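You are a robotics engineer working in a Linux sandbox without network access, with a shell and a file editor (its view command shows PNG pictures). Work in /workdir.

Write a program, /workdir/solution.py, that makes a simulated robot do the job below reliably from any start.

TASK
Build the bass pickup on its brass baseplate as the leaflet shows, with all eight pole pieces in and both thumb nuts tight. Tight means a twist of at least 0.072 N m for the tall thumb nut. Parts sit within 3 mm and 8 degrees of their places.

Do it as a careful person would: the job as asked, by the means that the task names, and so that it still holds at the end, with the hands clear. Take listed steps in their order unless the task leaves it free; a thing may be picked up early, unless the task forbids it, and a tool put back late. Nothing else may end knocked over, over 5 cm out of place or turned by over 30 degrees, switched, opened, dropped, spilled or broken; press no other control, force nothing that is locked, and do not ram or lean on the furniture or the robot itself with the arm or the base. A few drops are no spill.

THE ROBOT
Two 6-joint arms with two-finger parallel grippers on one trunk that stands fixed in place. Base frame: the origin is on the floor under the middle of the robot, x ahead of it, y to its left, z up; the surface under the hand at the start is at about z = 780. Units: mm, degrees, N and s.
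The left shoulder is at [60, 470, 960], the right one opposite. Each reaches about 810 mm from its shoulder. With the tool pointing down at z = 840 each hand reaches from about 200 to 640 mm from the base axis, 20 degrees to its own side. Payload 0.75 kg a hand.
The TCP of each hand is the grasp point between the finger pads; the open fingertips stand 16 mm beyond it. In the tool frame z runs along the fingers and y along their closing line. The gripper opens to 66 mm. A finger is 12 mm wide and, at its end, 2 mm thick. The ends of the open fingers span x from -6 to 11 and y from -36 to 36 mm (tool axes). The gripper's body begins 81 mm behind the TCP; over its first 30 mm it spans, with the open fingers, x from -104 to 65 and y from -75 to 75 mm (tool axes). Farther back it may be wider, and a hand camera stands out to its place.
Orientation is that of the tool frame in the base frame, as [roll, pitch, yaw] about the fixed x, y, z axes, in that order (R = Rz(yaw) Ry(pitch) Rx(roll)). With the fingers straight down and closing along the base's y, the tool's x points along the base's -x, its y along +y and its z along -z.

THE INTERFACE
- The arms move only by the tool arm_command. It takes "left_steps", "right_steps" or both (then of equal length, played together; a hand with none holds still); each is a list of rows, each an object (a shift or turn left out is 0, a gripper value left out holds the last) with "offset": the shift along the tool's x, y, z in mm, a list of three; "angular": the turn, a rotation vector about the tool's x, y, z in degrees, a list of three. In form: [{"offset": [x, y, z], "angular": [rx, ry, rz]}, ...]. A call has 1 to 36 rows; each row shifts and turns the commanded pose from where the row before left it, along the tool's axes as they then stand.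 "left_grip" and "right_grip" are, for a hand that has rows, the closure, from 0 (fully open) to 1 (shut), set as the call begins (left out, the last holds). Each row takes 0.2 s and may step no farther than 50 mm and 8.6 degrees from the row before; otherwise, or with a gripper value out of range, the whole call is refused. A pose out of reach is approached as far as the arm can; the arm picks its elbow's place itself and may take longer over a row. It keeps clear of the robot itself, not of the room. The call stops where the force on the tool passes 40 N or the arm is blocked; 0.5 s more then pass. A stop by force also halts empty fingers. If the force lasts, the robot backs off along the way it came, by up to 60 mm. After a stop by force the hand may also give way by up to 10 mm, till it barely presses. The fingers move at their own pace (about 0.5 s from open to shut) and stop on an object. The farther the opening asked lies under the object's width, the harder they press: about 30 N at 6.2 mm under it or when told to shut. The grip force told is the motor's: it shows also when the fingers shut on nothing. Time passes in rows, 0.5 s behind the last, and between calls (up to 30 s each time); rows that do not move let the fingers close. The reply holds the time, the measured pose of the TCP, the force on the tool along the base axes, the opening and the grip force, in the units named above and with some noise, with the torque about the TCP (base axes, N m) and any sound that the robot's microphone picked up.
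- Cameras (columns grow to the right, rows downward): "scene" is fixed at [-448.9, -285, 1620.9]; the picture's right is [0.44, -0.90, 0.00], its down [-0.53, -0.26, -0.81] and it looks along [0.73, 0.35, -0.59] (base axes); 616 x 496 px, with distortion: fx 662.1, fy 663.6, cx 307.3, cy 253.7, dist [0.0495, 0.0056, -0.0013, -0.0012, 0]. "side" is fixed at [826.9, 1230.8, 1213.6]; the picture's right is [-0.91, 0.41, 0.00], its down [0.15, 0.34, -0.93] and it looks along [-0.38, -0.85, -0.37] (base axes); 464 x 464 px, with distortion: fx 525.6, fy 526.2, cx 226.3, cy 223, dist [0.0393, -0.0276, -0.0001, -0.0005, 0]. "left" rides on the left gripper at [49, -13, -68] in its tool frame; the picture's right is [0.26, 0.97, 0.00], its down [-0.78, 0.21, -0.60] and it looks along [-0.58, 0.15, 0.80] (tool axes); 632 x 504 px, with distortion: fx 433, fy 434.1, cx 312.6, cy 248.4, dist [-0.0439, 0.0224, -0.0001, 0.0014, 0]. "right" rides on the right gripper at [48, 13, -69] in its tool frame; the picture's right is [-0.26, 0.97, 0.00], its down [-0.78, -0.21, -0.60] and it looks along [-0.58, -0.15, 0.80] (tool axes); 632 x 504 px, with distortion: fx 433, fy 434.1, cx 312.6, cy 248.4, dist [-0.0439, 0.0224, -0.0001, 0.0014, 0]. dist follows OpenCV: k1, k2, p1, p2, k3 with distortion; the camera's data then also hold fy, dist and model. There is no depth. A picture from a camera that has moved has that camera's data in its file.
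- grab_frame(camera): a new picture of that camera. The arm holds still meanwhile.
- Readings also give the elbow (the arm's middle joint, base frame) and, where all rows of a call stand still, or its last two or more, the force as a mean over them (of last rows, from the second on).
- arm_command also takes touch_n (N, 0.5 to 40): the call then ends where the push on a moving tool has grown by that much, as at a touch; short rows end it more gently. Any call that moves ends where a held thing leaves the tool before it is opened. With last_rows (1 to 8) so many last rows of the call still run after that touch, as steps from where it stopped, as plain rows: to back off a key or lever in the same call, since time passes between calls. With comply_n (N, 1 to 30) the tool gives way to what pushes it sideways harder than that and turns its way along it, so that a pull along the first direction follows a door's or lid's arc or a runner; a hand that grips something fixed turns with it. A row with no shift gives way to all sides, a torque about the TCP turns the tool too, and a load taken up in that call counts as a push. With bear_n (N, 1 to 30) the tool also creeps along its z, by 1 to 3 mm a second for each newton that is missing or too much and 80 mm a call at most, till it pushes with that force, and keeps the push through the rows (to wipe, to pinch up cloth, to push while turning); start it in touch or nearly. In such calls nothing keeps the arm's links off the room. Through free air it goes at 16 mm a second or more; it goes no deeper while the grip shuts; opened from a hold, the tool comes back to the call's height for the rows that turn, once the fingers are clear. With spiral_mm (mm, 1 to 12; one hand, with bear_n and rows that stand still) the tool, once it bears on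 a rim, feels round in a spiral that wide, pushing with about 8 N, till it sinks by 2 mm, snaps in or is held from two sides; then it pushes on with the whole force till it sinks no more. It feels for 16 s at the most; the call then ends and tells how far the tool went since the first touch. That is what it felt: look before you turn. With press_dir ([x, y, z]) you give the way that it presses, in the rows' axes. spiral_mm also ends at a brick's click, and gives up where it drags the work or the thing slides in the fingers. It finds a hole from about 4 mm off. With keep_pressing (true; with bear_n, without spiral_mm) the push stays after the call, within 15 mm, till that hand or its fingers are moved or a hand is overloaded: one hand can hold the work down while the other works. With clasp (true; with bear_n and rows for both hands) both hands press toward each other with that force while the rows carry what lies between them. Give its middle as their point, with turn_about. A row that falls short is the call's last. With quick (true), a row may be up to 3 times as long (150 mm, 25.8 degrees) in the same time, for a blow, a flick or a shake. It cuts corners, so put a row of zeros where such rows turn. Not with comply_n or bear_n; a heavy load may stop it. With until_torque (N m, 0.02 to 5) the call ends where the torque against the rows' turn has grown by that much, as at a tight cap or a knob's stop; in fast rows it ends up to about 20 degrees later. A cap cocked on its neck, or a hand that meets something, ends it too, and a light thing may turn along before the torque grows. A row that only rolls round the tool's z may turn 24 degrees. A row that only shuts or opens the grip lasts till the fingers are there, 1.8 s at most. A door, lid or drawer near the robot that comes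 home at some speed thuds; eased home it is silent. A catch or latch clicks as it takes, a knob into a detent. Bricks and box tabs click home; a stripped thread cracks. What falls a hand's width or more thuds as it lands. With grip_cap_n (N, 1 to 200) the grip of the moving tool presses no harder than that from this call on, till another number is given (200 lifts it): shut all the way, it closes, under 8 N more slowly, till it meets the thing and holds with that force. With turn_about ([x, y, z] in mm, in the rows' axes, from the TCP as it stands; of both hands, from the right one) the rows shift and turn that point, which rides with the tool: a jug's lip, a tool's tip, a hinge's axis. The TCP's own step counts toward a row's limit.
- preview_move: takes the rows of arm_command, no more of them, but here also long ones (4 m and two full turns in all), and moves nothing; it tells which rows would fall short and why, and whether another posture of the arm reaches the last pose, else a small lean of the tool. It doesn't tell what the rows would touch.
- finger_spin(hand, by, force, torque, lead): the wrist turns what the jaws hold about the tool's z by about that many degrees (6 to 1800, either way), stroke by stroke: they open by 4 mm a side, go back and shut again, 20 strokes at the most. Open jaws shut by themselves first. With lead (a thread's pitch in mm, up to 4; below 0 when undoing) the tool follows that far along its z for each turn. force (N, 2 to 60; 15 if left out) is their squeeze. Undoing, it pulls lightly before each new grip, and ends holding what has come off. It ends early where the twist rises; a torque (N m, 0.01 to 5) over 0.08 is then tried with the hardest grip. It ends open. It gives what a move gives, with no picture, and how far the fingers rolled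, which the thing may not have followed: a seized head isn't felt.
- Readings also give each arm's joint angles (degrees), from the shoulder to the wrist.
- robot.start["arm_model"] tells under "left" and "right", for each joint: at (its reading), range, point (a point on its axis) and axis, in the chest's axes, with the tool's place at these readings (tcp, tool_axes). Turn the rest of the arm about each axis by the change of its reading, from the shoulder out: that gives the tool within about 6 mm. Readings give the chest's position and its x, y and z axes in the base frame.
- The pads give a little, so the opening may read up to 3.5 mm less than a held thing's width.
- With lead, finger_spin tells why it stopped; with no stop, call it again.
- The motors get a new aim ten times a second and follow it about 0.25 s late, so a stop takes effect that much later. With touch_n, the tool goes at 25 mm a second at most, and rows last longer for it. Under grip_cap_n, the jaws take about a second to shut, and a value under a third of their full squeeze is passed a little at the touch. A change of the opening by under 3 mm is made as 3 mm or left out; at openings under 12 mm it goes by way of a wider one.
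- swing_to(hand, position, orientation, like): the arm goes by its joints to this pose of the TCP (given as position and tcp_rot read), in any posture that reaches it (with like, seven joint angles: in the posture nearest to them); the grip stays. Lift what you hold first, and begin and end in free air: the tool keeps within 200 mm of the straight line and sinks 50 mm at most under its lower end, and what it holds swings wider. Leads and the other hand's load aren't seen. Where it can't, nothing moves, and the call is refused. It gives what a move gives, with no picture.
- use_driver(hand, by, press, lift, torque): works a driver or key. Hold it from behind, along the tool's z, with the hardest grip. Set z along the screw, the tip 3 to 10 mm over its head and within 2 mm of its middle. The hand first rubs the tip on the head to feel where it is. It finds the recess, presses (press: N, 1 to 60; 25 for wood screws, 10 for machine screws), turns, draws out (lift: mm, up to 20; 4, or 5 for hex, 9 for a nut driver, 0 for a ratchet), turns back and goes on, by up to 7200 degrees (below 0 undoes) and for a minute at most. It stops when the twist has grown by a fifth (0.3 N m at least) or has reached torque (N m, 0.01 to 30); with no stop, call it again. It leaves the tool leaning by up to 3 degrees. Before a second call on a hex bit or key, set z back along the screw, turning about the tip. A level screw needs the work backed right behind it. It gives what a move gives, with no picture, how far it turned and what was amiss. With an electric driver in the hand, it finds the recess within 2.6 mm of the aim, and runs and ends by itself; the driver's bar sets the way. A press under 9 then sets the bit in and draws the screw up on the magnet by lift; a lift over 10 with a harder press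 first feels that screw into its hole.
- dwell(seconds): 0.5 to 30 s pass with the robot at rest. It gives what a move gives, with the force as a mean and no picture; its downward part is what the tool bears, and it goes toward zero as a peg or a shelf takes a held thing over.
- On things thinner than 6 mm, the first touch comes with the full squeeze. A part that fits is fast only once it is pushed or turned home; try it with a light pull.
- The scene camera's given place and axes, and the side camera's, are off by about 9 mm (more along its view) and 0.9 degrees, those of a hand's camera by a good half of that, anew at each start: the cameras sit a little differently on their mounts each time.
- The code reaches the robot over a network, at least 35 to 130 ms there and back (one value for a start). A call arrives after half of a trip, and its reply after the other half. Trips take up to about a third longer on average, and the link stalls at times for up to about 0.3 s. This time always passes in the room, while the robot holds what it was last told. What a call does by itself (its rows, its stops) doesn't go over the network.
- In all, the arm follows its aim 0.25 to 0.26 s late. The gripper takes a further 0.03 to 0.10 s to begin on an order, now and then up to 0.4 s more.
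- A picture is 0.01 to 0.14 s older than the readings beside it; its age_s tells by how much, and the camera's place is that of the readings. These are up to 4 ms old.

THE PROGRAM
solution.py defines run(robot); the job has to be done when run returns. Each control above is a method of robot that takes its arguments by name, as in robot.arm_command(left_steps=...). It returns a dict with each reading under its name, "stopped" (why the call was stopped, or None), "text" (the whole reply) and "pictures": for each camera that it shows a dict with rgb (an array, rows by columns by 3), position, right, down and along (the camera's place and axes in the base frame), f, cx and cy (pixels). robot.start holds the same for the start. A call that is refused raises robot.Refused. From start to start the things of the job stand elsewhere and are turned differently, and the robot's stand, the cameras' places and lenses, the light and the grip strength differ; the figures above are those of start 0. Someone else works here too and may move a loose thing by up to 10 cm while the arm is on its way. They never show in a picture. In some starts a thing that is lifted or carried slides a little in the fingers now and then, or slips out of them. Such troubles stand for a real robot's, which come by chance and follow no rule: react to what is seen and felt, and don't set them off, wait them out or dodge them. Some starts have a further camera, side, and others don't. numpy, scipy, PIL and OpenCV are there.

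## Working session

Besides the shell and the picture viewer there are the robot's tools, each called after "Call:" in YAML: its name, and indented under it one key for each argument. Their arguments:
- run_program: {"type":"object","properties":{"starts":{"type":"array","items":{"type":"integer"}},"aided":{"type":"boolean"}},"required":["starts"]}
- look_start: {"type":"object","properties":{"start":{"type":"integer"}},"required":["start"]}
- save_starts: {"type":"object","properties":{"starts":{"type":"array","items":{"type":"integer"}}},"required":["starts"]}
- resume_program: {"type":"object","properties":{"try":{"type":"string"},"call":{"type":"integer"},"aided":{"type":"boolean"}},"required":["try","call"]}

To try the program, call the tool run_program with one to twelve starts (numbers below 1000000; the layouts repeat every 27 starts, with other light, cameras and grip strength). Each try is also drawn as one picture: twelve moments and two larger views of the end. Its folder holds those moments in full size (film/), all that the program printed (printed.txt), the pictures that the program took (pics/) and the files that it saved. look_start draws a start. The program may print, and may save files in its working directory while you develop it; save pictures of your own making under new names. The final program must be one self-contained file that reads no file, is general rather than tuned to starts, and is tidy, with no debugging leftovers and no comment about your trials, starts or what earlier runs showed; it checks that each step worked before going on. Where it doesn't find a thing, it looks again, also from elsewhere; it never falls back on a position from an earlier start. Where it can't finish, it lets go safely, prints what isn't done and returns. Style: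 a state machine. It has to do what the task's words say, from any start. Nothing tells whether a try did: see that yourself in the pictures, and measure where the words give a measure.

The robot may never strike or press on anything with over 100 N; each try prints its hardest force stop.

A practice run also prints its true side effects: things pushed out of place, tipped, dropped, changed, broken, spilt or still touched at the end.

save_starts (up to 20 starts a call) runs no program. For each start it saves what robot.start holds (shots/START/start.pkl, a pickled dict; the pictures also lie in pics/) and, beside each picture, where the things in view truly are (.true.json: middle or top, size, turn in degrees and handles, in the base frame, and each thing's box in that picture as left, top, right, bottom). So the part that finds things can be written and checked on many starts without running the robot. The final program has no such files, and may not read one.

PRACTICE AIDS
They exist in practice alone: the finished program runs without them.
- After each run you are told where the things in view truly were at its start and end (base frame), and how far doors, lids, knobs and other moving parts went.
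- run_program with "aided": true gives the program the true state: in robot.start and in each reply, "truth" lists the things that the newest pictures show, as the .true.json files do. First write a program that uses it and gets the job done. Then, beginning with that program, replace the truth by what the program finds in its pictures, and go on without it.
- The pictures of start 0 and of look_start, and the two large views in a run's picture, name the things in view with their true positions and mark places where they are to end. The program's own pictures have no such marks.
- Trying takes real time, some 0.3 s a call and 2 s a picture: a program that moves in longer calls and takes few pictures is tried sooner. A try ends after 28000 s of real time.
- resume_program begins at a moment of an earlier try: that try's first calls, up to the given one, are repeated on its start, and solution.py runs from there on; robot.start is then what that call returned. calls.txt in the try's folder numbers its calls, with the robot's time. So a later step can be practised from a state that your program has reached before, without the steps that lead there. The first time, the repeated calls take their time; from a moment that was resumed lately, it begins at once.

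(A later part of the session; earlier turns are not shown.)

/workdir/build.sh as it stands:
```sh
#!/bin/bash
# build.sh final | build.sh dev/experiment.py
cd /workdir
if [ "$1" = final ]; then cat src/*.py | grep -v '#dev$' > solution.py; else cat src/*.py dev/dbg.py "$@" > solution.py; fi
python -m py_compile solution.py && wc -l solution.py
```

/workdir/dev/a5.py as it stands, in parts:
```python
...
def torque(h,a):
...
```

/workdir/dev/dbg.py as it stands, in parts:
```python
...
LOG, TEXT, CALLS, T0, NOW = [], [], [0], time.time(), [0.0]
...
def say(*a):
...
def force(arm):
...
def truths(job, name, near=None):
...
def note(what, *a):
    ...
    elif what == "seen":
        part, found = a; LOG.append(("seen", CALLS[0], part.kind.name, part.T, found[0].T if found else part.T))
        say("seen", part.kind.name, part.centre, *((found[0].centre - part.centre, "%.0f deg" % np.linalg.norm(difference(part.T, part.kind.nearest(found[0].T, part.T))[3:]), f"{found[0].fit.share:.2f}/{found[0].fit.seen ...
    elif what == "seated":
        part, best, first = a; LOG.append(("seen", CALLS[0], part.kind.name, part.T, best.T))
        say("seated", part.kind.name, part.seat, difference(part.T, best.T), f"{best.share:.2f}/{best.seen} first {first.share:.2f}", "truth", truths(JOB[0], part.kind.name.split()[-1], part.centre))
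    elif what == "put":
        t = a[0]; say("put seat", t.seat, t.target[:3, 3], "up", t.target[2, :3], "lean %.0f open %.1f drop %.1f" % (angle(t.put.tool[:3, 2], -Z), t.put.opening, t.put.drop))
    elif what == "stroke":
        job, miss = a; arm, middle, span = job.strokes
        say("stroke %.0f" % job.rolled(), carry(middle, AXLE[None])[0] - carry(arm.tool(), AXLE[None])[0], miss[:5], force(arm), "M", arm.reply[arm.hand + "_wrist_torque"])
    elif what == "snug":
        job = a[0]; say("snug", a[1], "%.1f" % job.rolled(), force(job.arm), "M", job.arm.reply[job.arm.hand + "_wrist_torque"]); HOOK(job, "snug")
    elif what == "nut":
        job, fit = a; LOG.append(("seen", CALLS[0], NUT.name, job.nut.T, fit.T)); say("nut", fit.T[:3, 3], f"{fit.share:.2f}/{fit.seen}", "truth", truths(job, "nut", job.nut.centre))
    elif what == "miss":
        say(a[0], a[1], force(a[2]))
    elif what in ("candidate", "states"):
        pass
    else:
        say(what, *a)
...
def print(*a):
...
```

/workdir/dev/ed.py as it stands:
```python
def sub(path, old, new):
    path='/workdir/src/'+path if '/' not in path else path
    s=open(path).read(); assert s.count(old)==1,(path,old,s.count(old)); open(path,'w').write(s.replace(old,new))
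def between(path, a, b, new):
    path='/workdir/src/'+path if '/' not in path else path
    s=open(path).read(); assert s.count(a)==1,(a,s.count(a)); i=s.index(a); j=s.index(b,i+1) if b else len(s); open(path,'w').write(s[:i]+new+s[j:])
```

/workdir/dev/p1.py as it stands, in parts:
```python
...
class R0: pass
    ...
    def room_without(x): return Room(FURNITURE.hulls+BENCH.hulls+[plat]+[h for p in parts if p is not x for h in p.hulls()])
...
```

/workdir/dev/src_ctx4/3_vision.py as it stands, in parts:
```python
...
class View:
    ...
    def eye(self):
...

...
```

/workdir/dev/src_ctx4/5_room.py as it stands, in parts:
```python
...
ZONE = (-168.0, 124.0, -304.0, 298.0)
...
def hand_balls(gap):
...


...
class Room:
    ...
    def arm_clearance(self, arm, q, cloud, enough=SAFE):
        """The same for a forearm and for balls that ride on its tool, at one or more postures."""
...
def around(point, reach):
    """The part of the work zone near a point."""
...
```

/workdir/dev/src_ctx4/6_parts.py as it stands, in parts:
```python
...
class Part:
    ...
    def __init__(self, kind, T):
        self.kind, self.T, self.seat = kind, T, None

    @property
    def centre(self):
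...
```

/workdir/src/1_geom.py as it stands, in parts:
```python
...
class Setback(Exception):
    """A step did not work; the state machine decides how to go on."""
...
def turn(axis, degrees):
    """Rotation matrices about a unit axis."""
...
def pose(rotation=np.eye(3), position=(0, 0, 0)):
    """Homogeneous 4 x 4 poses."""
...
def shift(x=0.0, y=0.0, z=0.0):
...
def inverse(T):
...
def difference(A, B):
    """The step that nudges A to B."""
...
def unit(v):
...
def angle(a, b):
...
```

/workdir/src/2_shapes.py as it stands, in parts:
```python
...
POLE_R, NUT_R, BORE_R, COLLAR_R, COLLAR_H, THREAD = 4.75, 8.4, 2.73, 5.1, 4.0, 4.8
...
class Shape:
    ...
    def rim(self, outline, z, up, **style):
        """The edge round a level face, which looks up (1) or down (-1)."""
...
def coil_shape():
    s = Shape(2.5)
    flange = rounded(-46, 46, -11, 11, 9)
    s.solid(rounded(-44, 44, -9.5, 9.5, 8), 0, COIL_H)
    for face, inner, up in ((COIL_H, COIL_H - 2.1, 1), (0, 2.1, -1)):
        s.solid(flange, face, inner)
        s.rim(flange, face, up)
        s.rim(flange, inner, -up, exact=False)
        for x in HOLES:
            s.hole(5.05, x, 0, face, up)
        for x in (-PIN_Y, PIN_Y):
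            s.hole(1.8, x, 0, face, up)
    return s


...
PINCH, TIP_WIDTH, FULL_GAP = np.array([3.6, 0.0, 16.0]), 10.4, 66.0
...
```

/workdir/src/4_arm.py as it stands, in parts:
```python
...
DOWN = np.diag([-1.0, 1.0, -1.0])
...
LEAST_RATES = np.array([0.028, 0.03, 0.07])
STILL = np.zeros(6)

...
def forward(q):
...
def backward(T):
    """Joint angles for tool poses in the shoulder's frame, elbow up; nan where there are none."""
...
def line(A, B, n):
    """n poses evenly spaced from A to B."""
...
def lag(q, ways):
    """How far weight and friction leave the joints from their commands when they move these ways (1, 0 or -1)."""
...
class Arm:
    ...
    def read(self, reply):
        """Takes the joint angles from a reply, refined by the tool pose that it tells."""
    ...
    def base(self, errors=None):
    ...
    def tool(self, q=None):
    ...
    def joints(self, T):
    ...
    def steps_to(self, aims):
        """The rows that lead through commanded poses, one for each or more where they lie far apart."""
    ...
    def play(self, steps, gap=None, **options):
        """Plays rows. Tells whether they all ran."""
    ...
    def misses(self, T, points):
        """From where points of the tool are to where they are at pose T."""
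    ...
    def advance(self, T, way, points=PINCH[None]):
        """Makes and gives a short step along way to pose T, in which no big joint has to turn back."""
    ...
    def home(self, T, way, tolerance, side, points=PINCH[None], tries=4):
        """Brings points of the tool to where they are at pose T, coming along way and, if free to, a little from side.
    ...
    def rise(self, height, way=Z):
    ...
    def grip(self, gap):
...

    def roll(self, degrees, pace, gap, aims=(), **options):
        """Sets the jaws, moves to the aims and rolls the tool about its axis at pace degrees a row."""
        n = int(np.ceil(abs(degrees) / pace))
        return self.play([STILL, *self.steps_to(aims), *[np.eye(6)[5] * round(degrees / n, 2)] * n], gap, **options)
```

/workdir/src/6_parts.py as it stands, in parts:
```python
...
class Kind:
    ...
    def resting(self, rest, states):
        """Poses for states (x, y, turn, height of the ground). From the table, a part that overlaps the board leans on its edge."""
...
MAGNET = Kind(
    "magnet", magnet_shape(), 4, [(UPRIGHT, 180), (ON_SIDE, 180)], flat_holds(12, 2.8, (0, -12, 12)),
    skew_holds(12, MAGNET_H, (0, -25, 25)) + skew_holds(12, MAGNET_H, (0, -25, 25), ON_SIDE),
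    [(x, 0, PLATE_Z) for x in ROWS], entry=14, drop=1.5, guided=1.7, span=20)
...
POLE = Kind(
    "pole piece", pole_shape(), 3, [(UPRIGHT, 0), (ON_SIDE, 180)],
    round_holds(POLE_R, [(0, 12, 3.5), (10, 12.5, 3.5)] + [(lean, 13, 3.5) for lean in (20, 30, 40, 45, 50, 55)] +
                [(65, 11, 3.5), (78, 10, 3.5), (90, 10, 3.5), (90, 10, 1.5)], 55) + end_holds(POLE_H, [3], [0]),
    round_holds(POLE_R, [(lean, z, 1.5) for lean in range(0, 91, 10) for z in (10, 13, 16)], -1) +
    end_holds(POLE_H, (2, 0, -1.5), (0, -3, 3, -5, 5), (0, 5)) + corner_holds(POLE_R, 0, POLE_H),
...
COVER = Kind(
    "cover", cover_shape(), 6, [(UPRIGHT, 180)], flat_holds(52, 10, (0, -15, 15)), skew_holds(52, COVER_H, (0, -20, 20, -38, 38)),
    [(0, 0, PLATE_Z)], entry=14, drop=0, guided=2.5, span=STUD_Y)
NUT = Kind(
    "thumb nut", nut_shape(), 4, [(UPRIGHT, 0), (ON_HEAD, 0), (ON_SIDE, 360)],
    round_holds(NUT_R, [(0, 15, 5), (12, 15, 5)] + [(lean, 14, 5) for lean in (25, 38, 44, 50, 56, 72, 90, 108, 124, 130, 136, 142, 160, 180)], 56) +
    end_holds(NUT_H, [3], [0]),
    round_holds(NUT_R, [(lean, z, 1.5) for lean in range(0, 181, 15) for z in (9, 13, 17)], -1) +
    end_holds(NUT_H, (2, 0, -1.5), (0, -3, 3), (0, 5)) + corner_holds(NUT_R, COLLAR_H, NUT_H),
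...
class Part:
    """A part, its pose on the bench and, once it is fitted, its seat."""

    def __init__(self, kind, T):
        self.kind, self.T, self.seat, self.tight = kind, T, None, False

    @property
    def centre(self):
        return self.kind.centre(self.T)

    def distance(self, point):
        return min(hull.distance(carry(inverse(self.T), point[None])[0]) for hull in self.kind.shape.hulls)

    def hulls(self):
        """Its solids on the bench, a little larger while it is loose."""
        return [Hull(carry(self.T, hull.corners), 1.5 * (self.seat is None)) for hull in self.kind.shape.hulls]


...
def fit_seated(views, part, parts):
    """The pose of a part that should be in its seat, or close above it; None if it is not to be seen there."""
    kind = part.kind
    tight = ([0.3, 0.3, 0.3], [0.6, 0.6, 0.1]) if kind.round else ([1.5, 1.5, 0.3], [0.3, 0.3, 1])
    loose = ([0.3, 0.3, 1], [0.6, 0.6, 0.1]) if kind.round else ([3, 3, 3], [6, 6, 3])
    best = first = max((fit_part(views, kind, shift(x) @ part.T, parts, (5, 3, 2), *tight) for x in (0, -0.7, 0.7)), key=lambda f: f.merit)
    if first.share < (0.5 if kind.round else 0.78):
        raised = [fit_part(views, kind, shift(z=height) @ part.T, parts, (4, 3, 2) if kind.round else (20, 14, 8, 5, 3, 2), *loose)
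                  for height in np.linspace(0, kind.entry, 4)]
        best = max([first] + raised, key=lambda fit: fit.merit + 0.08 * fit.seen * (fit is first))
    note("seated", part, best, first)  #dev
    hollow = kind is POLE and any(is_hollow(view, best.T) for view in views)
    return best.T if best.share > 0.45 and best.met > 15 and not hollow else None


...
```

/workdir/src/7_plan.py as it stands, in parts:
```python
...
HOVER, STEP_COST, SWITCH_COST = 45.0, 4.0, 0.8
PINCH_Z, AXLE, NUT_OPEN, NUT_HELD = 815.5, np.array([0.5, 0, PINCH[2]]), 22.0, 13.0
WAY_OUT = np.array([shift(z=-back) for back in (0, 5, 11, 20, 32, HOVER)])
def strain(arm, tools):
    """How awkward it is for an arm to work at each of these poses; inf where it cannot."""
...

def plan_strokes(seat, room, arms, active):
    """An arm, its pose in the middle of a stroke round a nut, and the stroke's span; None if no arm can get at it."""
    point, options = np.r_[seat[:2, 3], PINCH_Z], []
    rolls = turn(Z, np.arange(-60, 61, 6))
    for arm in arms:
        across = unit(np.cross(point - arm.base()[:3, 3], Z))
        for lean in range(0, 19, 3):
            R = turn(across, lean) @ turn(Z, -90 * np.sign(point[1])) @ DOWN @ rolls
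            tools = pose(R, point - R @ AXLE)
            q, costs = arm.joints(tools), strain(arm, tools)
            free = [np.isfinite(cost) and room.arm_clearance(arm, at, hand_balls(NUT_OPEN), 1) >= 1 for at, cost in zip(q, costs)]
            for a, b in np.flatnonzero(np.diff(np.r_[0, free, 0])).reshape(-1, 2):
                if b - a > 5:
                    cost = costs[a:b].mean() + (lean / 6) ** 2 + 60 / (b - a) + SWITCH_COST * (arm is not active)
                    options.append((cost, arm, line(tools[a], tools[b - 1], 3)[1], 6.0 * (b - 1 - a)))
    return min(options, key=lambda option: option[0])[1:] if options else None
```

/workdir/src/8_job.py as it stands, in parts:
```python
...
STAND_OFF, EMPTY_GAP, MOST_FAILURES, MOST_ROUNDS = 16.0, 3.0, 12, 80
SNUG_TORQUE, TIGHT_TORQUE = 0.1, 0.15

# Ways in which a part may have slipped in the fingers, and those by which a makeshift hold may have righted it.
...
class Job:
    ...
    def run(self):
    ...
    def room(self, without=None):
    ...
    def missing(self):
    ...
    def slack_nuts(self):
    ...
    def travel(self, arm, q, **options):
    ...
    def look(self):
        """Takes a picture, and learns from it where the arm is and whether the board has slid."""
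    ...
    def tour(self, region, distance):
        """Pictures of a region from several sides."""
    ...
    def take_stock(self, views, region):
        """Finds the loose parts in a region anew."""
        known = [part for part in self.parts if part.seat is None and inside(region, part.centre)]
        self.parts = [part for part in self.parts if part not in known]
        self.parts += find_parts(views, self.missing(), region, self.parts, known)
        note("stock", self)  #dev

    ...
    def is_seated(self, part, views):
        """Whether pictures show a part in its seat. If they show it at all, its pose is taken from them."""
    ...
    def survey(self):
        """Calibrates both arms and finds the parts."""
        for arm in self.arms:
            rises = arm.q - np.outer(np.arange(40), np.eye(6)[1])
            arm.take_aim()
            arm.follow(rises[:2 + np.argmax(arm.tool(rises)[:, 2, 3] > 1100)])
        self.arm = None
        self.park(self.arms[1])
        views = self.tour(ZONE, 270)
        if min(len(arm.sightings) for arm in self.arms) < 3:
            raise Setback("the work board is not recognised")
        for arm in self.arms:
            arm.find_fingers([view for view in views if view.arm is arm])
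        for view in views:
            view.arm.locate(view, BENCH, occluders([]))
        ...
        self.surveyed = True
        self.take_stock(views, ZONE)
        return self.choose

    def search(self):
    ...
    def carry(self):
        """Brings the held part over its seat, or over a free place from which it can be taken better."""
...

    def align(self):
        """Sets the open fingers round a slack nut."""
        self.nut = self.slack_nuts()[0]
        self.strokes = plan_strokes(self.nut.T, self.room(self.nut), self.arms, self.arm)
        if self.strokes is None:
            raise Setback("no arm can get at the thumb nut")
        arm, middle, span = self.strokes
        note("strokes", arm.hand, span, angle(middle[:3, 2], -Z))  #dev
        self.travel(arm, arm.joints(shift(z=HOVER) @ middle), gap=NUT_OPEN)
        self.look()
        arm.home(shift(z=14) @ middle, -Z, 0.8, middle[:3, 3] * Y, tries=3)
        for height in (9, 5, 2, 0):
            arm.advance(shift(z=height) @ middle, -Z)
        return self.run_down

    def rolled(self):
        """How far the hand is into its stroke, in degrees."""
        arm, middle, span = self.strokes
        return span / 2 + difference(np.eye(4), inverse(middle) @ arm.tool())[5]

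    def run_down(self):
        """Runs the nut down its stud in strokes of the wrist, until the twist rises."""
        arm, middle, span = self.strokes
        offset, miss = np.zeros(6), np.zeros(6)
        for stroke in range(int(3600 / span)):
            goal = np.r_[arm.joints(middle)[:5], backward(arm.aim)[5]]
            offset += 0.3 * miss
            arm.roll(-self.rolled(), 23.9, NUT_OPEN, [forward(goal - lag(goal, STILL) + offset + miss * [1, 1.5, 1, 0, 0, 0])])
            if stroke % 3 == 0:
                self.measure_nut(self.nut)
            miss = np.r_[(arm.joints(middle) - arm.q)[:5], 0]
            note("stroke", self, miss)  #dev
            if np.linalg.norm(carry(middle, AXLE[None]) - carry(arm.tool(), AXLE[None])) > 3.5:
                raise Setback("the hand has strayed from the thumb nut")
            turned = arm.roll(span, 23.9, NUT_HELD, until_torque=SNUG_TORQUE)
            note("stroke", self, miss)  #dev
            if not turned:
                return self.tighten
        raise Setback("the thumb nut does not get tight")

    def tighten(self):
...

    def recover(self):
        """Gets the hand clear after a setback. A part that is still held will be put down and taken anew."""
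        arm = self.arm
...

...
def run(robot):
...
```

```bash
cd /workdir; python - <<'EOF'
exec(open('dev/ed.py').read())
sub('2_shapes.py','s.rim(flange, inner, -up, exact=False)','s.rim(flange, inner, -up)')
between('7_plan.py','def plan_strokes',None,'''def plan_strokes(nut, room, arms, active):
    """An arm, its pose in the middle of a stroke round a nut, and the stroke's span; None if no arm can get at it.

    A loose nut is taken by its top, which leaves room for long strokes; a snug one as deep as can be.
    """
    rolls, options = turn(Z, np.arange(-60, 61, 6)), []
    for height in (809.5, 812.5, 815.5)[0 if nut.snug else 2:]:
        point = np.r_[nut.T[:2, 3], height]
        for arm, lean in itertools.product(arms, range(0, 19, 3)):
            across = unit(np.cross(point - arm.base()[:3, 3], Z))
            R = turn(across, lean) @ turn(Z, -90 * np.sign(point[1])) @ DOWN @ rolls
            tools = pose(R, point - R @ (PINCH - 0.6 * X if nut.snug else AXLE))
            q, costs = arm.joints(tools), strain(arm, tools)
            free = [np.isfinite(cost) and room.arm_clearance(arm, at, hand_balls(NUT_OPEN), 1) >= 1 for at, cost in zip(q, costs)]
            for a, b in np.flatnonzero(np.diff(np.r_[0, free, 0])).reshape(-1, 2):
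                if b - a > (6 if height < 815 else 5):
                    cost = costs[a:b].mean() + (lean / 6) ** 2 + 60 / (b - a) + SWITCH_COST * (arm is not active)
                    options.append((cost, arm, line(tools[a], tools[b - 1], 3)[1], min(6.0 * (b - 1 - a), 48 if nut.snug else 120)))
        if options:
            return min(options, key=lambda option: option[0])[1:]
    return None
''')
sub('7_plan.py','PINCH_Z, AXLE, NUT_OPEN, NUT_HELD = 815.5, np.array([0.5, 0, PINCH[2]]), 22.0, 13.0','AXLE, NUT_OPEN, NUT_HELD = np.array([0.5, 0, PINCH[2]]), 22.0, 13.0')
sub('6_parts.py','''        self.kind, self.T, self.seat, self.tight = kind, T, None, False
''','''        self.kind, self.T, self.seat = kind, T, None
        self.turned, self.snug, self.tight = 0.0, False, False
''')
sub('6_parts.py','''its pose on the bench and, once it is fitted, its seat."""''','''its pose on the bench, its seat once it is fitted and, for a nut, how far it is screwed on."""''')
sub('6_parts.py','''    if first.share < (0.5 if kind.round else 0.78):''','''    if first.share < (0.5 if kind.round else 0.6 if kind is MAGNET else 0.75):''')
between('4_arm.py','    def roll(self',None,'''    def roll(self, degrees, pace, gap, aims=(), **options):
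        """Sets the jaws, moves to the aims and rolls the tool about its axis at pace degrees a row."""
        n = 1 + int(abs(degrees) / pace)
        return self.play([STILL, *self.steps_to(aims), *[ROLL * round(degrees / n, 2)] * n], gap, **options)

    def twist(self, degrees):
        """Rolls the tool a little and gives the torque that then resists."""
        self.play([ROLL * degrees, STILL, STILL])
        return -np.dot(self.reply[f"{self.hand}_wrist_torque"], self.tool()[:3, 2])
''')
sub('4_arm.py','STILL = np.zeros(6)','STILL, ROLL = np.zeros(6), np.eye(6)[5]')
sub('8_job.py','''SNUG_TORQUE, TIGHT_TORQUE = 0.1, 0.15
''','''
# A nut needs at least so many degrees to come down. The torque read for tight includes the wrist's own friction.
LEAST_TURN, SNUG_TORQUE, TIGHT_TORQUE = 1900, 0.1, 0.2
''')
between('8_job.py','    def align(self):','    def recover(self):','''    def align(self):
        """Sets the open fingers round a slack nut."""
        self.nut = self.slack_nuts()[0]
        self.strokes = plan_strokes(self.nut, self.room(self.nut), self.arms, self.arm)
        if self.strokes is None:
            raise Setback("no arm can get at the thumb nut")
        arm, middle, span = self.strokes
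        note("strokes", arm.hand, span, "lean %.0f" % angle(middle[:3, 2], -Z), carry(middle, PINCH[None])[0])  #dev
        self.travel(arm, arm.joints(shift(z=HOVER) @ middle), gap=NUT_OPEN)
        self.look()
        arm.home(shift(z=14) @ middle, -Z, 0.8, middle[:3, 3] * Y, tries=3)
        for height in (9, 5, 2, 0):
            arm.advance(shift(z=height) @ middle, -Z)
        return self.tighten if self.nut.snug else self.run_down

    def rolled(self):
        """How far the hand is into its stroke, in degrees."""
        arm, middle, span = self.strokes
        return span / 2 + difference(np.eye(4), inverse(middle) @ arm.tool())[5]

    def run_down(self):
        """Runs the nut down its stud in strokes of the wrist, until the twist rises."""
        (arm, middle, span), nut, offset = self.strokes, self.nut, np.zeros(6)
        for stroke in range(int(3600 / span)):
            goal = np.r_[arm.joints(middle)[:5], backward(arm.aim)[5]]
            arm.roll(-self.rolled(), 23.9, NUT_OPEN, [forward(goal - lag(goal, STILL) + offset)])
            if stroke % 6 == 5:
                self.look()
            off = np.linalg.norm(arm.misses(middle, AXLE[None]))
            note("stroke", self)  #dev
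            if off > 4:
                raise Setback("the hand has strayed from the thumb nut")
            if off > 1.3:
                offset[:5] += 0.4 * (arm.joints(middle) - arm.q)[:5]
            nut.snug = not arm.roll(span - 0.6, 23.9, NUT_HELD, until_torque=SNUG_TORQUE)
            nut.turned += self.rolled()
            if nut.snug:
                nut.T = shift(z=-THREAD) @ NUT.seats[nut.seat]
                return self.let_go
        print("the thumb nut turns without getting tight")
        nut.snug = True
        return self.let_go

    def tighten(self):
        """Twists the nut in small steps with the hardest grip, until the wrist has twice felt enough torque."""
        (arm, _, span), nut, twists = self.strokes, self.nut, [0, 0]
        for _ in range(3):
            arm.roll(-self.rolled(), 12, NUT_OPEN)
            arm.grip(0)
            for _ in range(int(span / 4)):
                twists.append(arm.twist(4))
                note("stroke", self, twists[-1])  #dev
                if sorted(twists)[-2] > TIGHT_TORQUE:
                    break
            nut.turned += self.rolled()
            if not SNUG_TORQUE < sorted(twists)[-2] <= TIGHT_TORQUE:
                break
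        nut.snug = nut.tight = sorted(twists)[-2] > TIGHT_TORQUE and nut.turned > LEAST_TURN
        note("tight", nut.tight, nut.turned)  #dev
        self.failures = 0 if nut.tight else self.failures + 1
        return self.let_go

    def let_go(self):
        self.arm.play([STILL], NUT_OPEN)
        self.arm.rise(HOVER)
        return self.choose

    def review(self):
        """A last look at all that can still be seen."""
        views = self.tour(around(np.zeros(2), 70), 190)
        for part in self.parts:
            if part.kind in (POLE, COVER, NUT) and part.seat is not None and not self.is_seated(part, views):
                print(f"a {part.kind.name} is not seen in its seat")
        return self.leave

''')
sub('8_job.py','''        self.take_stock(views, ZONE)
        return self.choose
''','''        self.take_stock(views, ZONE)
        return self.search if any(self.missing().values()) else self.choose
''')
sub('8_job.py','''        """Finds the loose parts in a region anew."""''','''        """Finds the loose parts in a region anew. The longer things have gone wrong, the less proof it asks."""''')
sub('8_job.py','region, self.parts, known)','region, self.parts, known, min(0.02 * self.failures, 0.15))')
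between('/workdir/dev/dbg.py','    elif what == "stroke":','    elif what == "miss":','''    elif what == "stroke":
        job = a[0]; arm, middle, span = job.strokes
        say("stroke %.0f" % job.rolled(), "total %.0f" % job.nut.turned, arm.misses(middle @ pose(turn(Z, job.rolled() - span / 2)), AXLE[None])[0], force(arm), *["twist %.2f" % t for t in a[1:]], *(["truth", truths(job, "nut", job.nut.centre)] if LOG[-1][0] == "view" else []))
''')
EOF
cat /tmp/a.txt | grep "==\|WRONG\|MISSING\|Error" | cut -c1-200; cat dev/p1.py
```

```text
exec(open('dev/load.py').read())
KN={'bar magnet':MAGNET,'pickup coil':COIL,'pole piece':POLE,'pickup cover':COVER,'tall thumb nut':NUT}
def truth_parts(O,th):
    P=[]
    for t in th:
        k=KN.get(t['name'])
        if not k: continue
        c=np.array(t['centre'])-O; tilt=t['tilt']
        if k.round: rest=UPRIGHT if tilt<30 else ON_HEAD if tilt>150 else turn(Y,90)
        else: rest=UPRIGHT if tilt<60 else ON_SIDE
        z=798 if k is MAGNET else BOARD_Z if inside(BOARD,c) else TABLE_Z
        P.append(Part(k,k.resting(rest,np.array([[c[0],c[1],t['yaw'],z]]))[0]))
    return P
class R0: pass
def note(w,*a):
    global last
    if w=='plan': last=a
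if __name__=='__main__':
  for s in map(int,sys.argv[1:]):
    O,th=things(s); r=R0(); r.start=pickle.load(open(f'shots/{s}/start.pkl','rb')); parts=truth_parts(O,th)
    arms=[Arm(r,h,O) for h in('left','right')]; plat=box(-700,195-O[0],-900,900,700,840); active=arms[1]
    def room_without(x): return Room(FURNITURE.hulls+BENCH.hulls+[plat]+[h for p in parts if p is not x for h in p.hulls()])
    out=[]; t0=time.process_time(); rng=np.random.default_rng(1)
    for k in ORDER:
        n=0
        while any(p.kind is k and p.seat is None for p in parts) and n<24:
            t=plan_take(k,parts,room_without,arms,active,rng); n+=1
            if t is None: out.append('FAIL:%s%s'%(k.name,[(p.centre.round(),p.T[:3,2].round(1)) for p in parts if p.kind is k and p.seat is None])); break
            mk=t.target is None; h=inverse(t.part.T)@t.take.tool; seat=t.seat
            if not plan_put(t,inverse(h),t.take.width,parts,room_without(t.part),rng): out.append('NOPUT:'+k.name); break
            active=t.arm; t.part.T,t.part.seat=t.target,t.seat
            if not k.round and t.target[2,2]<.99: t.part.T=k.resting(UPRIGHT,np.array([[*k.centre(t.target)[:2],np.degrees(np.arctan2(t.target[1,0],t.target[0,0])),BOARD_Z]]))[0]
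            txt='%s%s%s%d/%d'%(k.name[0] if k is not COVER else 'V',t.arm.hand[0].upper(),'*' if mk else '~' if t.seat is None else '',angle(t.take.tool[:3,2],-Z).round(),angle(t.put.tool[:3,2],-Z).round())+('!' if t.take.opening-t.take.width<5 else '')+('?' if seat!=t.seat else '')
            if mk: txt+='(w%.0f tip%.0f at%s)'%(t.take.width,np.degrees(np.arcsin(h[2,1])),carry(h,PINCH[None])[0].round())
            if mk or t.seat is None or k not in(MAGNET,POLE) or '?' in txt: out.append(txt)
    for p in parts:
        if p.kind is NUT and p.seat is not None:
            st=plan_strokes(p.T,room_without(p),arms,active); out.append('S:'+('%s lean%.0f span%.0f'%(st[0].hand[0],angle(st[1][:3,2],-Z),angle(st[1][:3,0],st[2][:3,0])) if st else 'FAIL'))
    print(s,'%.0fs'%(time.process_time()-t0),*out,flush=True)
```

```bash
cd /workdir; pgrep -fa d2.py; cat /tmp/a.txt | grep "==\|WRONG\|MISSING\|Error" | cut -c1-200; python - <<'EOF'
exec(open('dev/ed.py').read())
between('/workdir/dev/p1.py',"            st=plan_strokes","    print(s,","""            for p.snug in (False,True):
                st=plan_strokes(p,room_without(p),arms,active); out.append('S:'+('%s/l%.0f/s%.0f/z%.0f'%(st[0].hand[0],angle(st[1][:3,2],-Z),st[2],carry(st[1],PINCH[None])[0,2]-800) if st else 'FAIL'))
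""")
EOF
export OPENBLAS_NUM_THREADS=1; timeout 500 python dev/p1.py 0 1 3 10 22 24 9 6
```

```text
7934 timeout 560 python dev/d2.py 013_start3 013_start5 013_start7 013_start12 013_start13 013_start14 013_start15 013_start16 013_start18 014_start0
0 34s cL16/16 cL8/8 pR~0/0 VR*24/24(w52 tip0 at[ 0.  0. 18.]) VL8/8 tL~0/0 tL40/50 tR~34/35! tL46/44 S:l/l0/s84/z16 S:l/l0/s36/z10 S:l/l0/s108/z16 S:l/l6/s48/z9
1 35s cL0/0 cL*27/22(w16 tip-66 at[-0.  5.  6.]) cL0/0 pR*20/0(w20 tip90 at[ 2. -1. 10.]) VR14/8 tR~21/18 tR47/44 tL~0/0 tR47/44 S:l/l0/s108/z16 S:l/l6/s48/z9 S:r/l0/s108/z16 S:r/l3/s48/z9
3 31s cL24/24 cL*20/20!(w24 tip16 at[-18.  -0.   6.]) cR32/32 pL*30/20(w20 tip90 at[ 0. -4. 10.]) pR~12/12 pR*25/5(w20 tip-90 at[ 1.  4. 10.]) VR0/0 tL41/50 tR~30/10 tR53/38 S:r/l0/s108/z16 S:r/l6/s48/z9 S:l/l6/s114/z15 S:l/l9/s48/z9
10 26s cL0/0 cL8/8 pR*30/30(w10 tip0 at[-0.  0. 16.]) VR~32/32 VL8/8 tR35/56 tL~20/0 tL47/44 S:l/l9/s66/z16 S:r/l15/s48/z9 S:l/l0/s108/z16 S:l/l6/s48/z9
22 14s cL24/24 cL*20/15!(w24 tip16 at[-18.   0.   6.]) cR24/24 VR16/16 tR41/50 tL46/44 S:r/l0/s108/z16 S:r/l6/s48/z9 S:l/l6/s108/z15 S:l/l6/s48/z9
24 22s cL24/24 cL*32/7(w50 tip0 at[-21.   4.  12.]) cR8/8 pL~10/0 VR0/0 tR41/50 tR41/50 S:l/l6/s114/z15 S:l/l9/s48/z9 S:r/l0/s108/z16 S:r/l6/s48/z9
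9 25s cL24/24 cL~0/0 cR24/24 pR~0/0 pR~0/0 VR21/16 tR47/44! tL*31/36(w17 tip0 at[ 0.  0. 17.]) tR53/38 S:r/l0/s108/z16 S:r/l6/s48/z9 S:l/l6/s108/z15 S:l/l6/s48/z9
6 23s cR0/0 cL~16/16 cR0/0 VR*29/24(w52 tip0 at[-38.   0.  18.]) VR0/0 tR41/50 tR41/50 S:r/l0/s108/z16 S:r/l6/s48/z9 S:l/l6/s114/z15 S:l/l9/s48/z9
```

```bash
cd /workdir; python - <<'EOF'
exec(open('dev/ed.py').read())
sub('7_plan.py','(lean / 6) ** 2 + 60 / (b - a) +','(lean / 6) ** 2 + (15 if nut.snug else 60) / (b - a) +')
EOF
pgrep -fa d2.py; cat /tmp/a.txt | grep "==\|WRONG\|MISSING\|Error" | cut -c1-200; export OPENBLAS_NUM_THREADS=1; timeout 250 python -u dev/d2.py 013_start1 006_start1 | grep "==\|coil";  timeout 200 python -u dev/d5.py 014_start5 014_start11 | grep -v "pole\|absent"
```

```text
== 013_start3 11 views 15 parts, cpu 30.1
== 013_start5 12 views 15 parts, cpu 31.5
== 013_start7 12 views 15 parts, cpu 29.1
== 013_start12 13 views 15 parts, cpu 30.3
== 013_start13 12 views 15 parts, cpu 29.2
== 013_start14 12 views 15 parts, cpu 27.6
== 013_start15 12 views 15 parts, cpu 25.8
== 013_start16 13 views 15 parts, cpu 33.4
== 013_start18 12 views 15 parts, cpu 28.5
   WRONG thumb nut [-143.05   13.63  792.14] [-0.05  0.63  1.14] tilt 49 vs 56 0.77/457g0.54/817
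   thumb nut max 1.1 MISSING 0.73/855g0.68/1445 | rivals 0.72/712g0.63/1443* 0.54/646g0.47/571* 0.52/952g0.52/1161* 0.52/593g0.44/929*
== 014_start0 12 views 15 parts, cpu 25.4
== 013_start1 12 views 15 parts, cpu 28.6
   coil max 1.5  0.90/2039 0.81/859 | rivals 0.59/930* 0.41/702* 0.36/726 0.40/387
== 006_start1 13 views 15 parts, cpu 26.8
   coil max 1.4  0.88/1813 0.80/1015 | rivals 0.60/1018* 0.42/718* 0.48/968* 0.35/696
65 magnet truth [-0. -1. -0.]   seated best 0.81/122 first 0.81/122 [-0.2 -1.2 -0.2 -0.1 -0.  -1.1]
168 magnet truth [-0.  0. -0.]   seated best 0.76/151 first 0.76/151 [-0.3 -0.1  0.3 -0.3 -0.1 -0.7]
173 magnet truth [ 1.  0. -9.]   seated best 0.68/151 first 0.68/151 [-0.3  0.6 -0.1 -0.   0.4  0.7]
175 magnet truth [-0.  0. -2.]   seated best 1.00/25 first 1.00/25 [-1.7 -0.  -0.  -0.  -0.1  0.5]
209 magnet truth [ 0. -1. -0.]   seated best 1.00/31 first 1.00/31 [ 0.6 -0.4  0.  -0.   0.  -0.1]
241 coil truth [ 0. -1. -0.]   seated best 0.93/170 first 0.93/170 [ 0.9 -1.2  0.3 -0.5 -0.1  0.1]
272 coil truth [ 0.  0. -0.]   seated best 0.91/151 first 0.91/151 [ 0.1 -0.5  0.1 -0.5  0.3  0.5]
596 cover truth [0. 0. 0.]   seated best 0.76/180 first 0.76/180 [ 0.2 -0.2  0.8 -0.2 -0.  -0. ]
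598 thumb nut truth [ 1. -0. -1.] [-0.2  0.2  0.1] ang 0 0.94/84 0.2s
627 thumb nut truth [ 0.  0. -4.]   seated best 0.74/82 first 0.74/82 [-0.5 -0.5 -0.8  0.9 -0.1  0. ]
639 thumb nut truth [ 0. -1. -5.]   seated best 0.39/82 first 0.39/82 [-1.1 -0.1 -0.4 -0.3 -0.7  0. ] NONE
646 thumb nut truth [ 0. -1. -7.]   seated best 0.31/84 first 0.31/84 [ 0.9 -0.3  0.1  0.2  0.8 -0. ] NONE
653 thumb nut truth [ 0. -1. -7.]   seated best 0.34/82 first 0.34/82 [-0.7 -0.1 -0.2 -0.3 -0.1  0. ] NONE
660 thumb nut truth [ 0. -1. -6.]   seated best 0.33/82 first 0.33/82 [-0.9 -0.2 -0.3 -0.4  0.1  0. ] NONE
667 thumb nut truth [ 1. -1. -6.]   seated best 0.38/84 first 0.38/84 [-1.2  0.2 -0.3  0.3 -0.1 -0. ] NONE
674 thumb nut truth [ 0. -1. -8.]   seated best 0.32/82 first 0.32/82 [-0.7  0.  -0.2  0.  -0.2  0. ] NONE
681 thumb nut truth [ 0. -1. -6.]   seated best 0.35/84 first 0.35/84 [ 0.8 -0.4 -0.2  0.1 -0.  -0. ] NONE
688 thumb nut truth [ 1. -1. -6.]   seated best 0.65/82 first 0.42/74 [ 0.4 -0.4 -3.6 -0.3 -0.3  0. ]
692 thumb nut truth [ 0. -2. -7.]   seated best 0.65/79 first 0.65/79 [ 0.7  0.2 -0.4 -1.  -0.1  0. ]
696 thumb nut truth [ 0. -0. -0.] [-0.3  0.1 -0. ] ang 0 0.72/137 0.5s
719 thumb nut truth [-2. -3. -0.] [-1.9 -0.3  0. ] ang 2 0.83/135 0.2s
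722 thumb nut truth [-0. -3. -0.] [ 0.  -3.7  0.1] ang 1 0.87/84 0.2s
755 thumb nut truth [ 0. -1. -4.]   seated best 0.38/84 first 0.38/84 [-0.4 -0.3  0.3 -0.3 -0.1 -0. ] NONE
768 thumb nut truth [ 0. -1. -5.]   seated best 0.31/84 first 0.31/84 [ 0.9 -0.1 -0.   0.1 -0.5  0. ] NONE
775 thumb nut truth [ 1.  0. -7.]   seated best 0.34/82 first 0.34/82 [ 0.9  0.2  0.1 -0.  -0.2  0. ] NONE
782 thumb nut truth [ 1.  0. -6.]   seated best 0.31/84 first 0.31/84 [ 0.8  0.  -0.3  0.3 -0.2 -0. ] NONE
789 thumb nut truth [ 0.  0. -6.]   seated best 0.34/82 first 0.34/82 [-0.4  0.1 -0.2  0.3 -0.2  0. ] NONE
796 thumb nut truth [ 0.  0. -7.]   seated best 0.31/84 first 0.31/84 [ 0.7 -0.2 -0.2  0.2 -0.1 -0. ] NONE
803 thumb nut truth [ 1.  0. -7.]   seated best 0.27/79 first 0.27/79 [ 0.4  0.5  0.   0.5 -0.5 -0. ] NONE
810 thumb nut truth [ 0.  0. -6.]   seated best 0.37/84 first 0.37/84 [ 0.6 -0.  -0.1 -0.2  0.1 -0. ] NONE
817 thumb nut truth [ 0.  0. -6.]   seated best 0.32/82 first 0.32/82 [ 0.8 -0.5 -0.3 -0.3  0.1  0. ] NONE
824 thumb nut truth [ 0.  0. -7.]   seated best 0.32/84 first 0.32/84 [ 0.3  0.4 -0.2  0.5 -0.6 -0. ] NONE
831 thumb nut truth [ 0.  0. -7.]   seated best 0.26/84 first 0.26/84 [ 0.3 -0.1  0.1 -0.4  0.1  0. ] NONE
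838 thumb nut truth [ 0.  0. -7.]   seated best 0.26/82 first 0.26/82 [-0.1  0.4  0.1  0.  -0.3  0. ] NONE
845 thumb nut truth [ 0.  0. -7.]   seated best 0.26/84 first 0.26/84 [ 0.1 -0.1 -0.3  0.1  0.1 -0. ] NONE
849 thumb nut truth [ 0.  0. -7.]   seated best 0.63/84 first 0.63/84 [-0.3 -0.4 -0.5  1.  -0.3 -0. ]
866 thumb nut truth [ 0.  0. -7.]   seated best 0.26/82 first 0.26/82 [-0.1  0.4  0.1 -0.1 -0.6  0. ] NONE
869 thumb nut truth [ 0.  0. -7.]   seated best 0.45/82 first 0.45/82 [ 1.2 -0.4 -0.2 -0.1 -0.5  0. ]
873 thumb nut truth [ 0.  0. -7.]   seated best 0.62/82 first 0.62/82 [ 0.3 -0.5 -0.3  1.  -0.4  0. ]
886 thumb nut truth [ 0.  0. -8.]   seated best 0.24/82 first 0.24/82 [-0.   0.3  0.1 -0.1 -0.4  0. ] NONE
889 thumb nut truth [ 0.  0. -7.]   seated best 0.23/82 first 0.23/82 [-0.5  0.3  0.1 -0.2 -0.2 -0. ] NONE
893 thumb nut truth [ 0.  0. -7.]   seated best 0.71/82 first 0.71/82 [ 0.5 -0.  -0.5  0.9  0.6  0. ]
901 cover truth [-0.  0. -1.]   seated best 0.79/188 first 0.79/188 [-0.8 -0.  -0.4  0.2 -0.2 -0.3]
901 thumb nut truth [ 0.  0. -8.]   seated best 0.60/84 first 0.60/84 [ 1.2  0.7 -0.3 -0.6  0.5  0. ]
901 thumb nut truth [ 1. -1. -9.]   seated best 0.35/84 first 0.35/84 [ 0.6  0.  -0.2  0.2 -0.5 -0. ] NONE
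84 magnet truth [-0.  0. -0.]   seated best 0.83/124 first 0.83/124 [-0.1 -0.2 -0.3 -0.   0.  -0.4]
113 magnet truth [-0. -2. -0.]   seated best 0.89/94 first 0.89/94 [-0.5 -2.1 -0.2  0.   0.2 -0.5]
147 coil truth [-0.  0. -0.]   seated best 0.93/227 first 0.93/227 [ 0.1 -0.7  0.1 -0.7 -0.7 -0.3]
247 coil truth [-0.  0. -0.]   seated best 0.96/212 first 0.96/212 [ 0.1 -0.9  0.2 -0.7 -0.3 -0.3]
534 cover truth [1. 0. 0.]   seated best 0.75/163 first 0.75/163 [ 0.7  0.7  0.2  0.3 -0.  -0.4]
537 thumb nut truth [-0. -1. -1.] [ 0.2 -0.   0. ] ang 0 0.84/99 0.2s
563 thumb nut truth [ 0.  0. -4.]   seated best 0.47/102 first 0.47/102 [-0.4  0.1  0.1  0.   0.3 -0. ]
579 thumb nut truth [ 0. -0. -6.]   seated best 0.33/84 first 0.33/84 [ 0.4 -0.3 -0.2 -0.3  0.4 -0. ] NONE
586 thumb nut truth [-1. -1. -7.]   seated best 0.21/84 first 0.21/84 [-0.4  0.2  0.4 -0.2 -0.1  0. ] NONE
593 thumb nut truth [-1. -1. -8.]   seated best 0.27/74 first 0.27/74 [-0.5 -0.1  0.2 -0.3  0.2 -0. ] NONE
600 thumb nut truth [ 0. -0. -7.]   seated best 0.30/84 first 0.30/84 [ 0.   0.1 -0.2  0.1 -0.4 -0. ] NONE
614 thumb nut truth [ 0. -0. -7.]   seated best 0.31/84 first 0.31/84 [-0.   0.2 -0.3  0.2  0.3 -0. ] NONE
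621 thumb nut truth [ 1. -0. -6.]   seated best 0.23/70 first 0.23/70 [-0.6  0.3  0.2 -0.  -0.1  0. ] NONE
639 thumb nut truth [ 1. -0. -4.]   seated best 0.35/84 first 0.35/84 [ 0.5  0.   0.   0.2 -0.6 -0. ] NONE
646 thumb nut truth [ 0. -0. -6.]   seated best 0.31/84 first 0.31/84 [-0.2  0.1  0.1  0.  -0.4 -0. ] NONE
653 thumb nut truth [ 0. -0. -7.]   seated best 0.31/78 first 0.21/75 [-0.1  0.2  2.1 -0.3 -0.2 -0. ] NONE
656 thumb nut truth [ 0. -0. -6.]   seated best 0.30/84 first 0.30/84 [ 0.1  0.   0.1 -0.3 -0.2 -0. ] NONE
660 thumb nut truth [-1. -0. -6.]   seated best 0.68/84 first 0.68/84 [-1.1 -0.7 -0.7  1.  -0.6 -0. ]
664 thumb nut truth [-2. -3. -1.] [-1.2 -2.9  0.4] ang 2 0.67/76 0.3s
686 thumb nut truth [-1.  2. -0.] [-0.9  1.8  0. ] ang 0 0.76/72 0.3s
688 thumb nut truth [ 1.  1. -0.] [1.8 1.  0.5] ang 87 0.84/100 0.3s
691 thumb nut truth [ 0. -2. -0.] [ 2.1 -1.5  0. ] ang 0 0.95/82 0.2s
718 thumb nut truth [ 1.  0. -4.]   seated best 0.71/82 first 0.71/82 [ 0.8 -0.8 -0.8  1.1 -0.2 -0. ]
739 thumb nut truth [ 0. -0. -4.]   seated best 0.45/82 first 0.45/82 [-1.   0.1 -0.6 -0.2 -0.4  0. ]
746 thumb nut truth [-1. -0. -7.]   seated best 0.29/82 first 0.29/82 [-0.8 -0.4 -0.  -0.2  0.   0. ] NONE
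753 thumb nut truth [-1. -0. -7.]   seated best 0.36/80 first 0.36/80 [-0.8 -0.3 -0.3  0.1  0.3  0. ] NONE
760 thumb nut truth [-1. -0. -7.]   seated best 0.32/82 first 0.32/82 [-0.2  0.1  0.2  0.2  0.2  0. ] NONE
767 thumb nut truth [ 0. -0. -6.]   seated best 0.33/82 first 0.33/82 [-0.   0.2 -0.1  0.1 -0.1 -0. ] NONE
774 thumb nut truth [-1. -0. -7.]   seated best 0.39/82 first 0.39/82 [ 0.9 -0.5  0.2  0.4  0.   0. ] NONE
781 thumb nut truth [-1. -0. -6.]   seated best 0.39/82 first 0.39/82 [-0.2 -0.1 -0.   0.4  0.1 -0. ] NONE
788 thumb nut truth [-1. -0. -6.]   seated best 0.41/82 first 0.41/82 [-0.1 -0.1 -0.2  0.3 -0.2  0. ] NONE
795 thumb nut truth [-1. -0. -7.]   seated best 0.34/82 first 0.34/82 [-0.8  0.1 -0.1  0.2  0.2 -0. ] NONE
802 thumb nut truth [ 0. -0. -6.]   seated best 0.44/82 first 0.44/82 [-0.6  0.5 -0.3  0.2  0.   0. ] NONE
805 thumb nut truth [ 0. -1. -6.]   seated best 0.46/70 first 0.46/70 [-1.3  0.3 -0.5 -0.5 -0.1 -0. ]
809 thumb nut truth [ 0. -1. -7.]   seated best 0.68/82 first 0.68/82 [-0.4  0.2 -0.5 -0.9 -0.5 -0. ]
817 cover truth [-1. -1.  0.]   seated best 0.78/236 first 0.78/236 [-0.3 -0.8  0.2 -0.7 -0.2 -0. ]
817 thumb nut truth [ 0. -1. -8.]   seated best 1.00/13 first 1.00/13 [-0.5  0.7  0.1  0.2 -0.   0. ] NONE
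817 thumb nut truth [ 0. -1. -6.]   seated best 0.62/50 first 0.62/50 [ 0.7  0.3 -0.2 -0.  -0.1 -0. ]
```

```bash
cd /workdir; printf 'def experiment(robot):\n    Job(robot).run()\n' > dev/x8.py; ./build.sh dev/x8.py
```

```text
2158 solution.py
```

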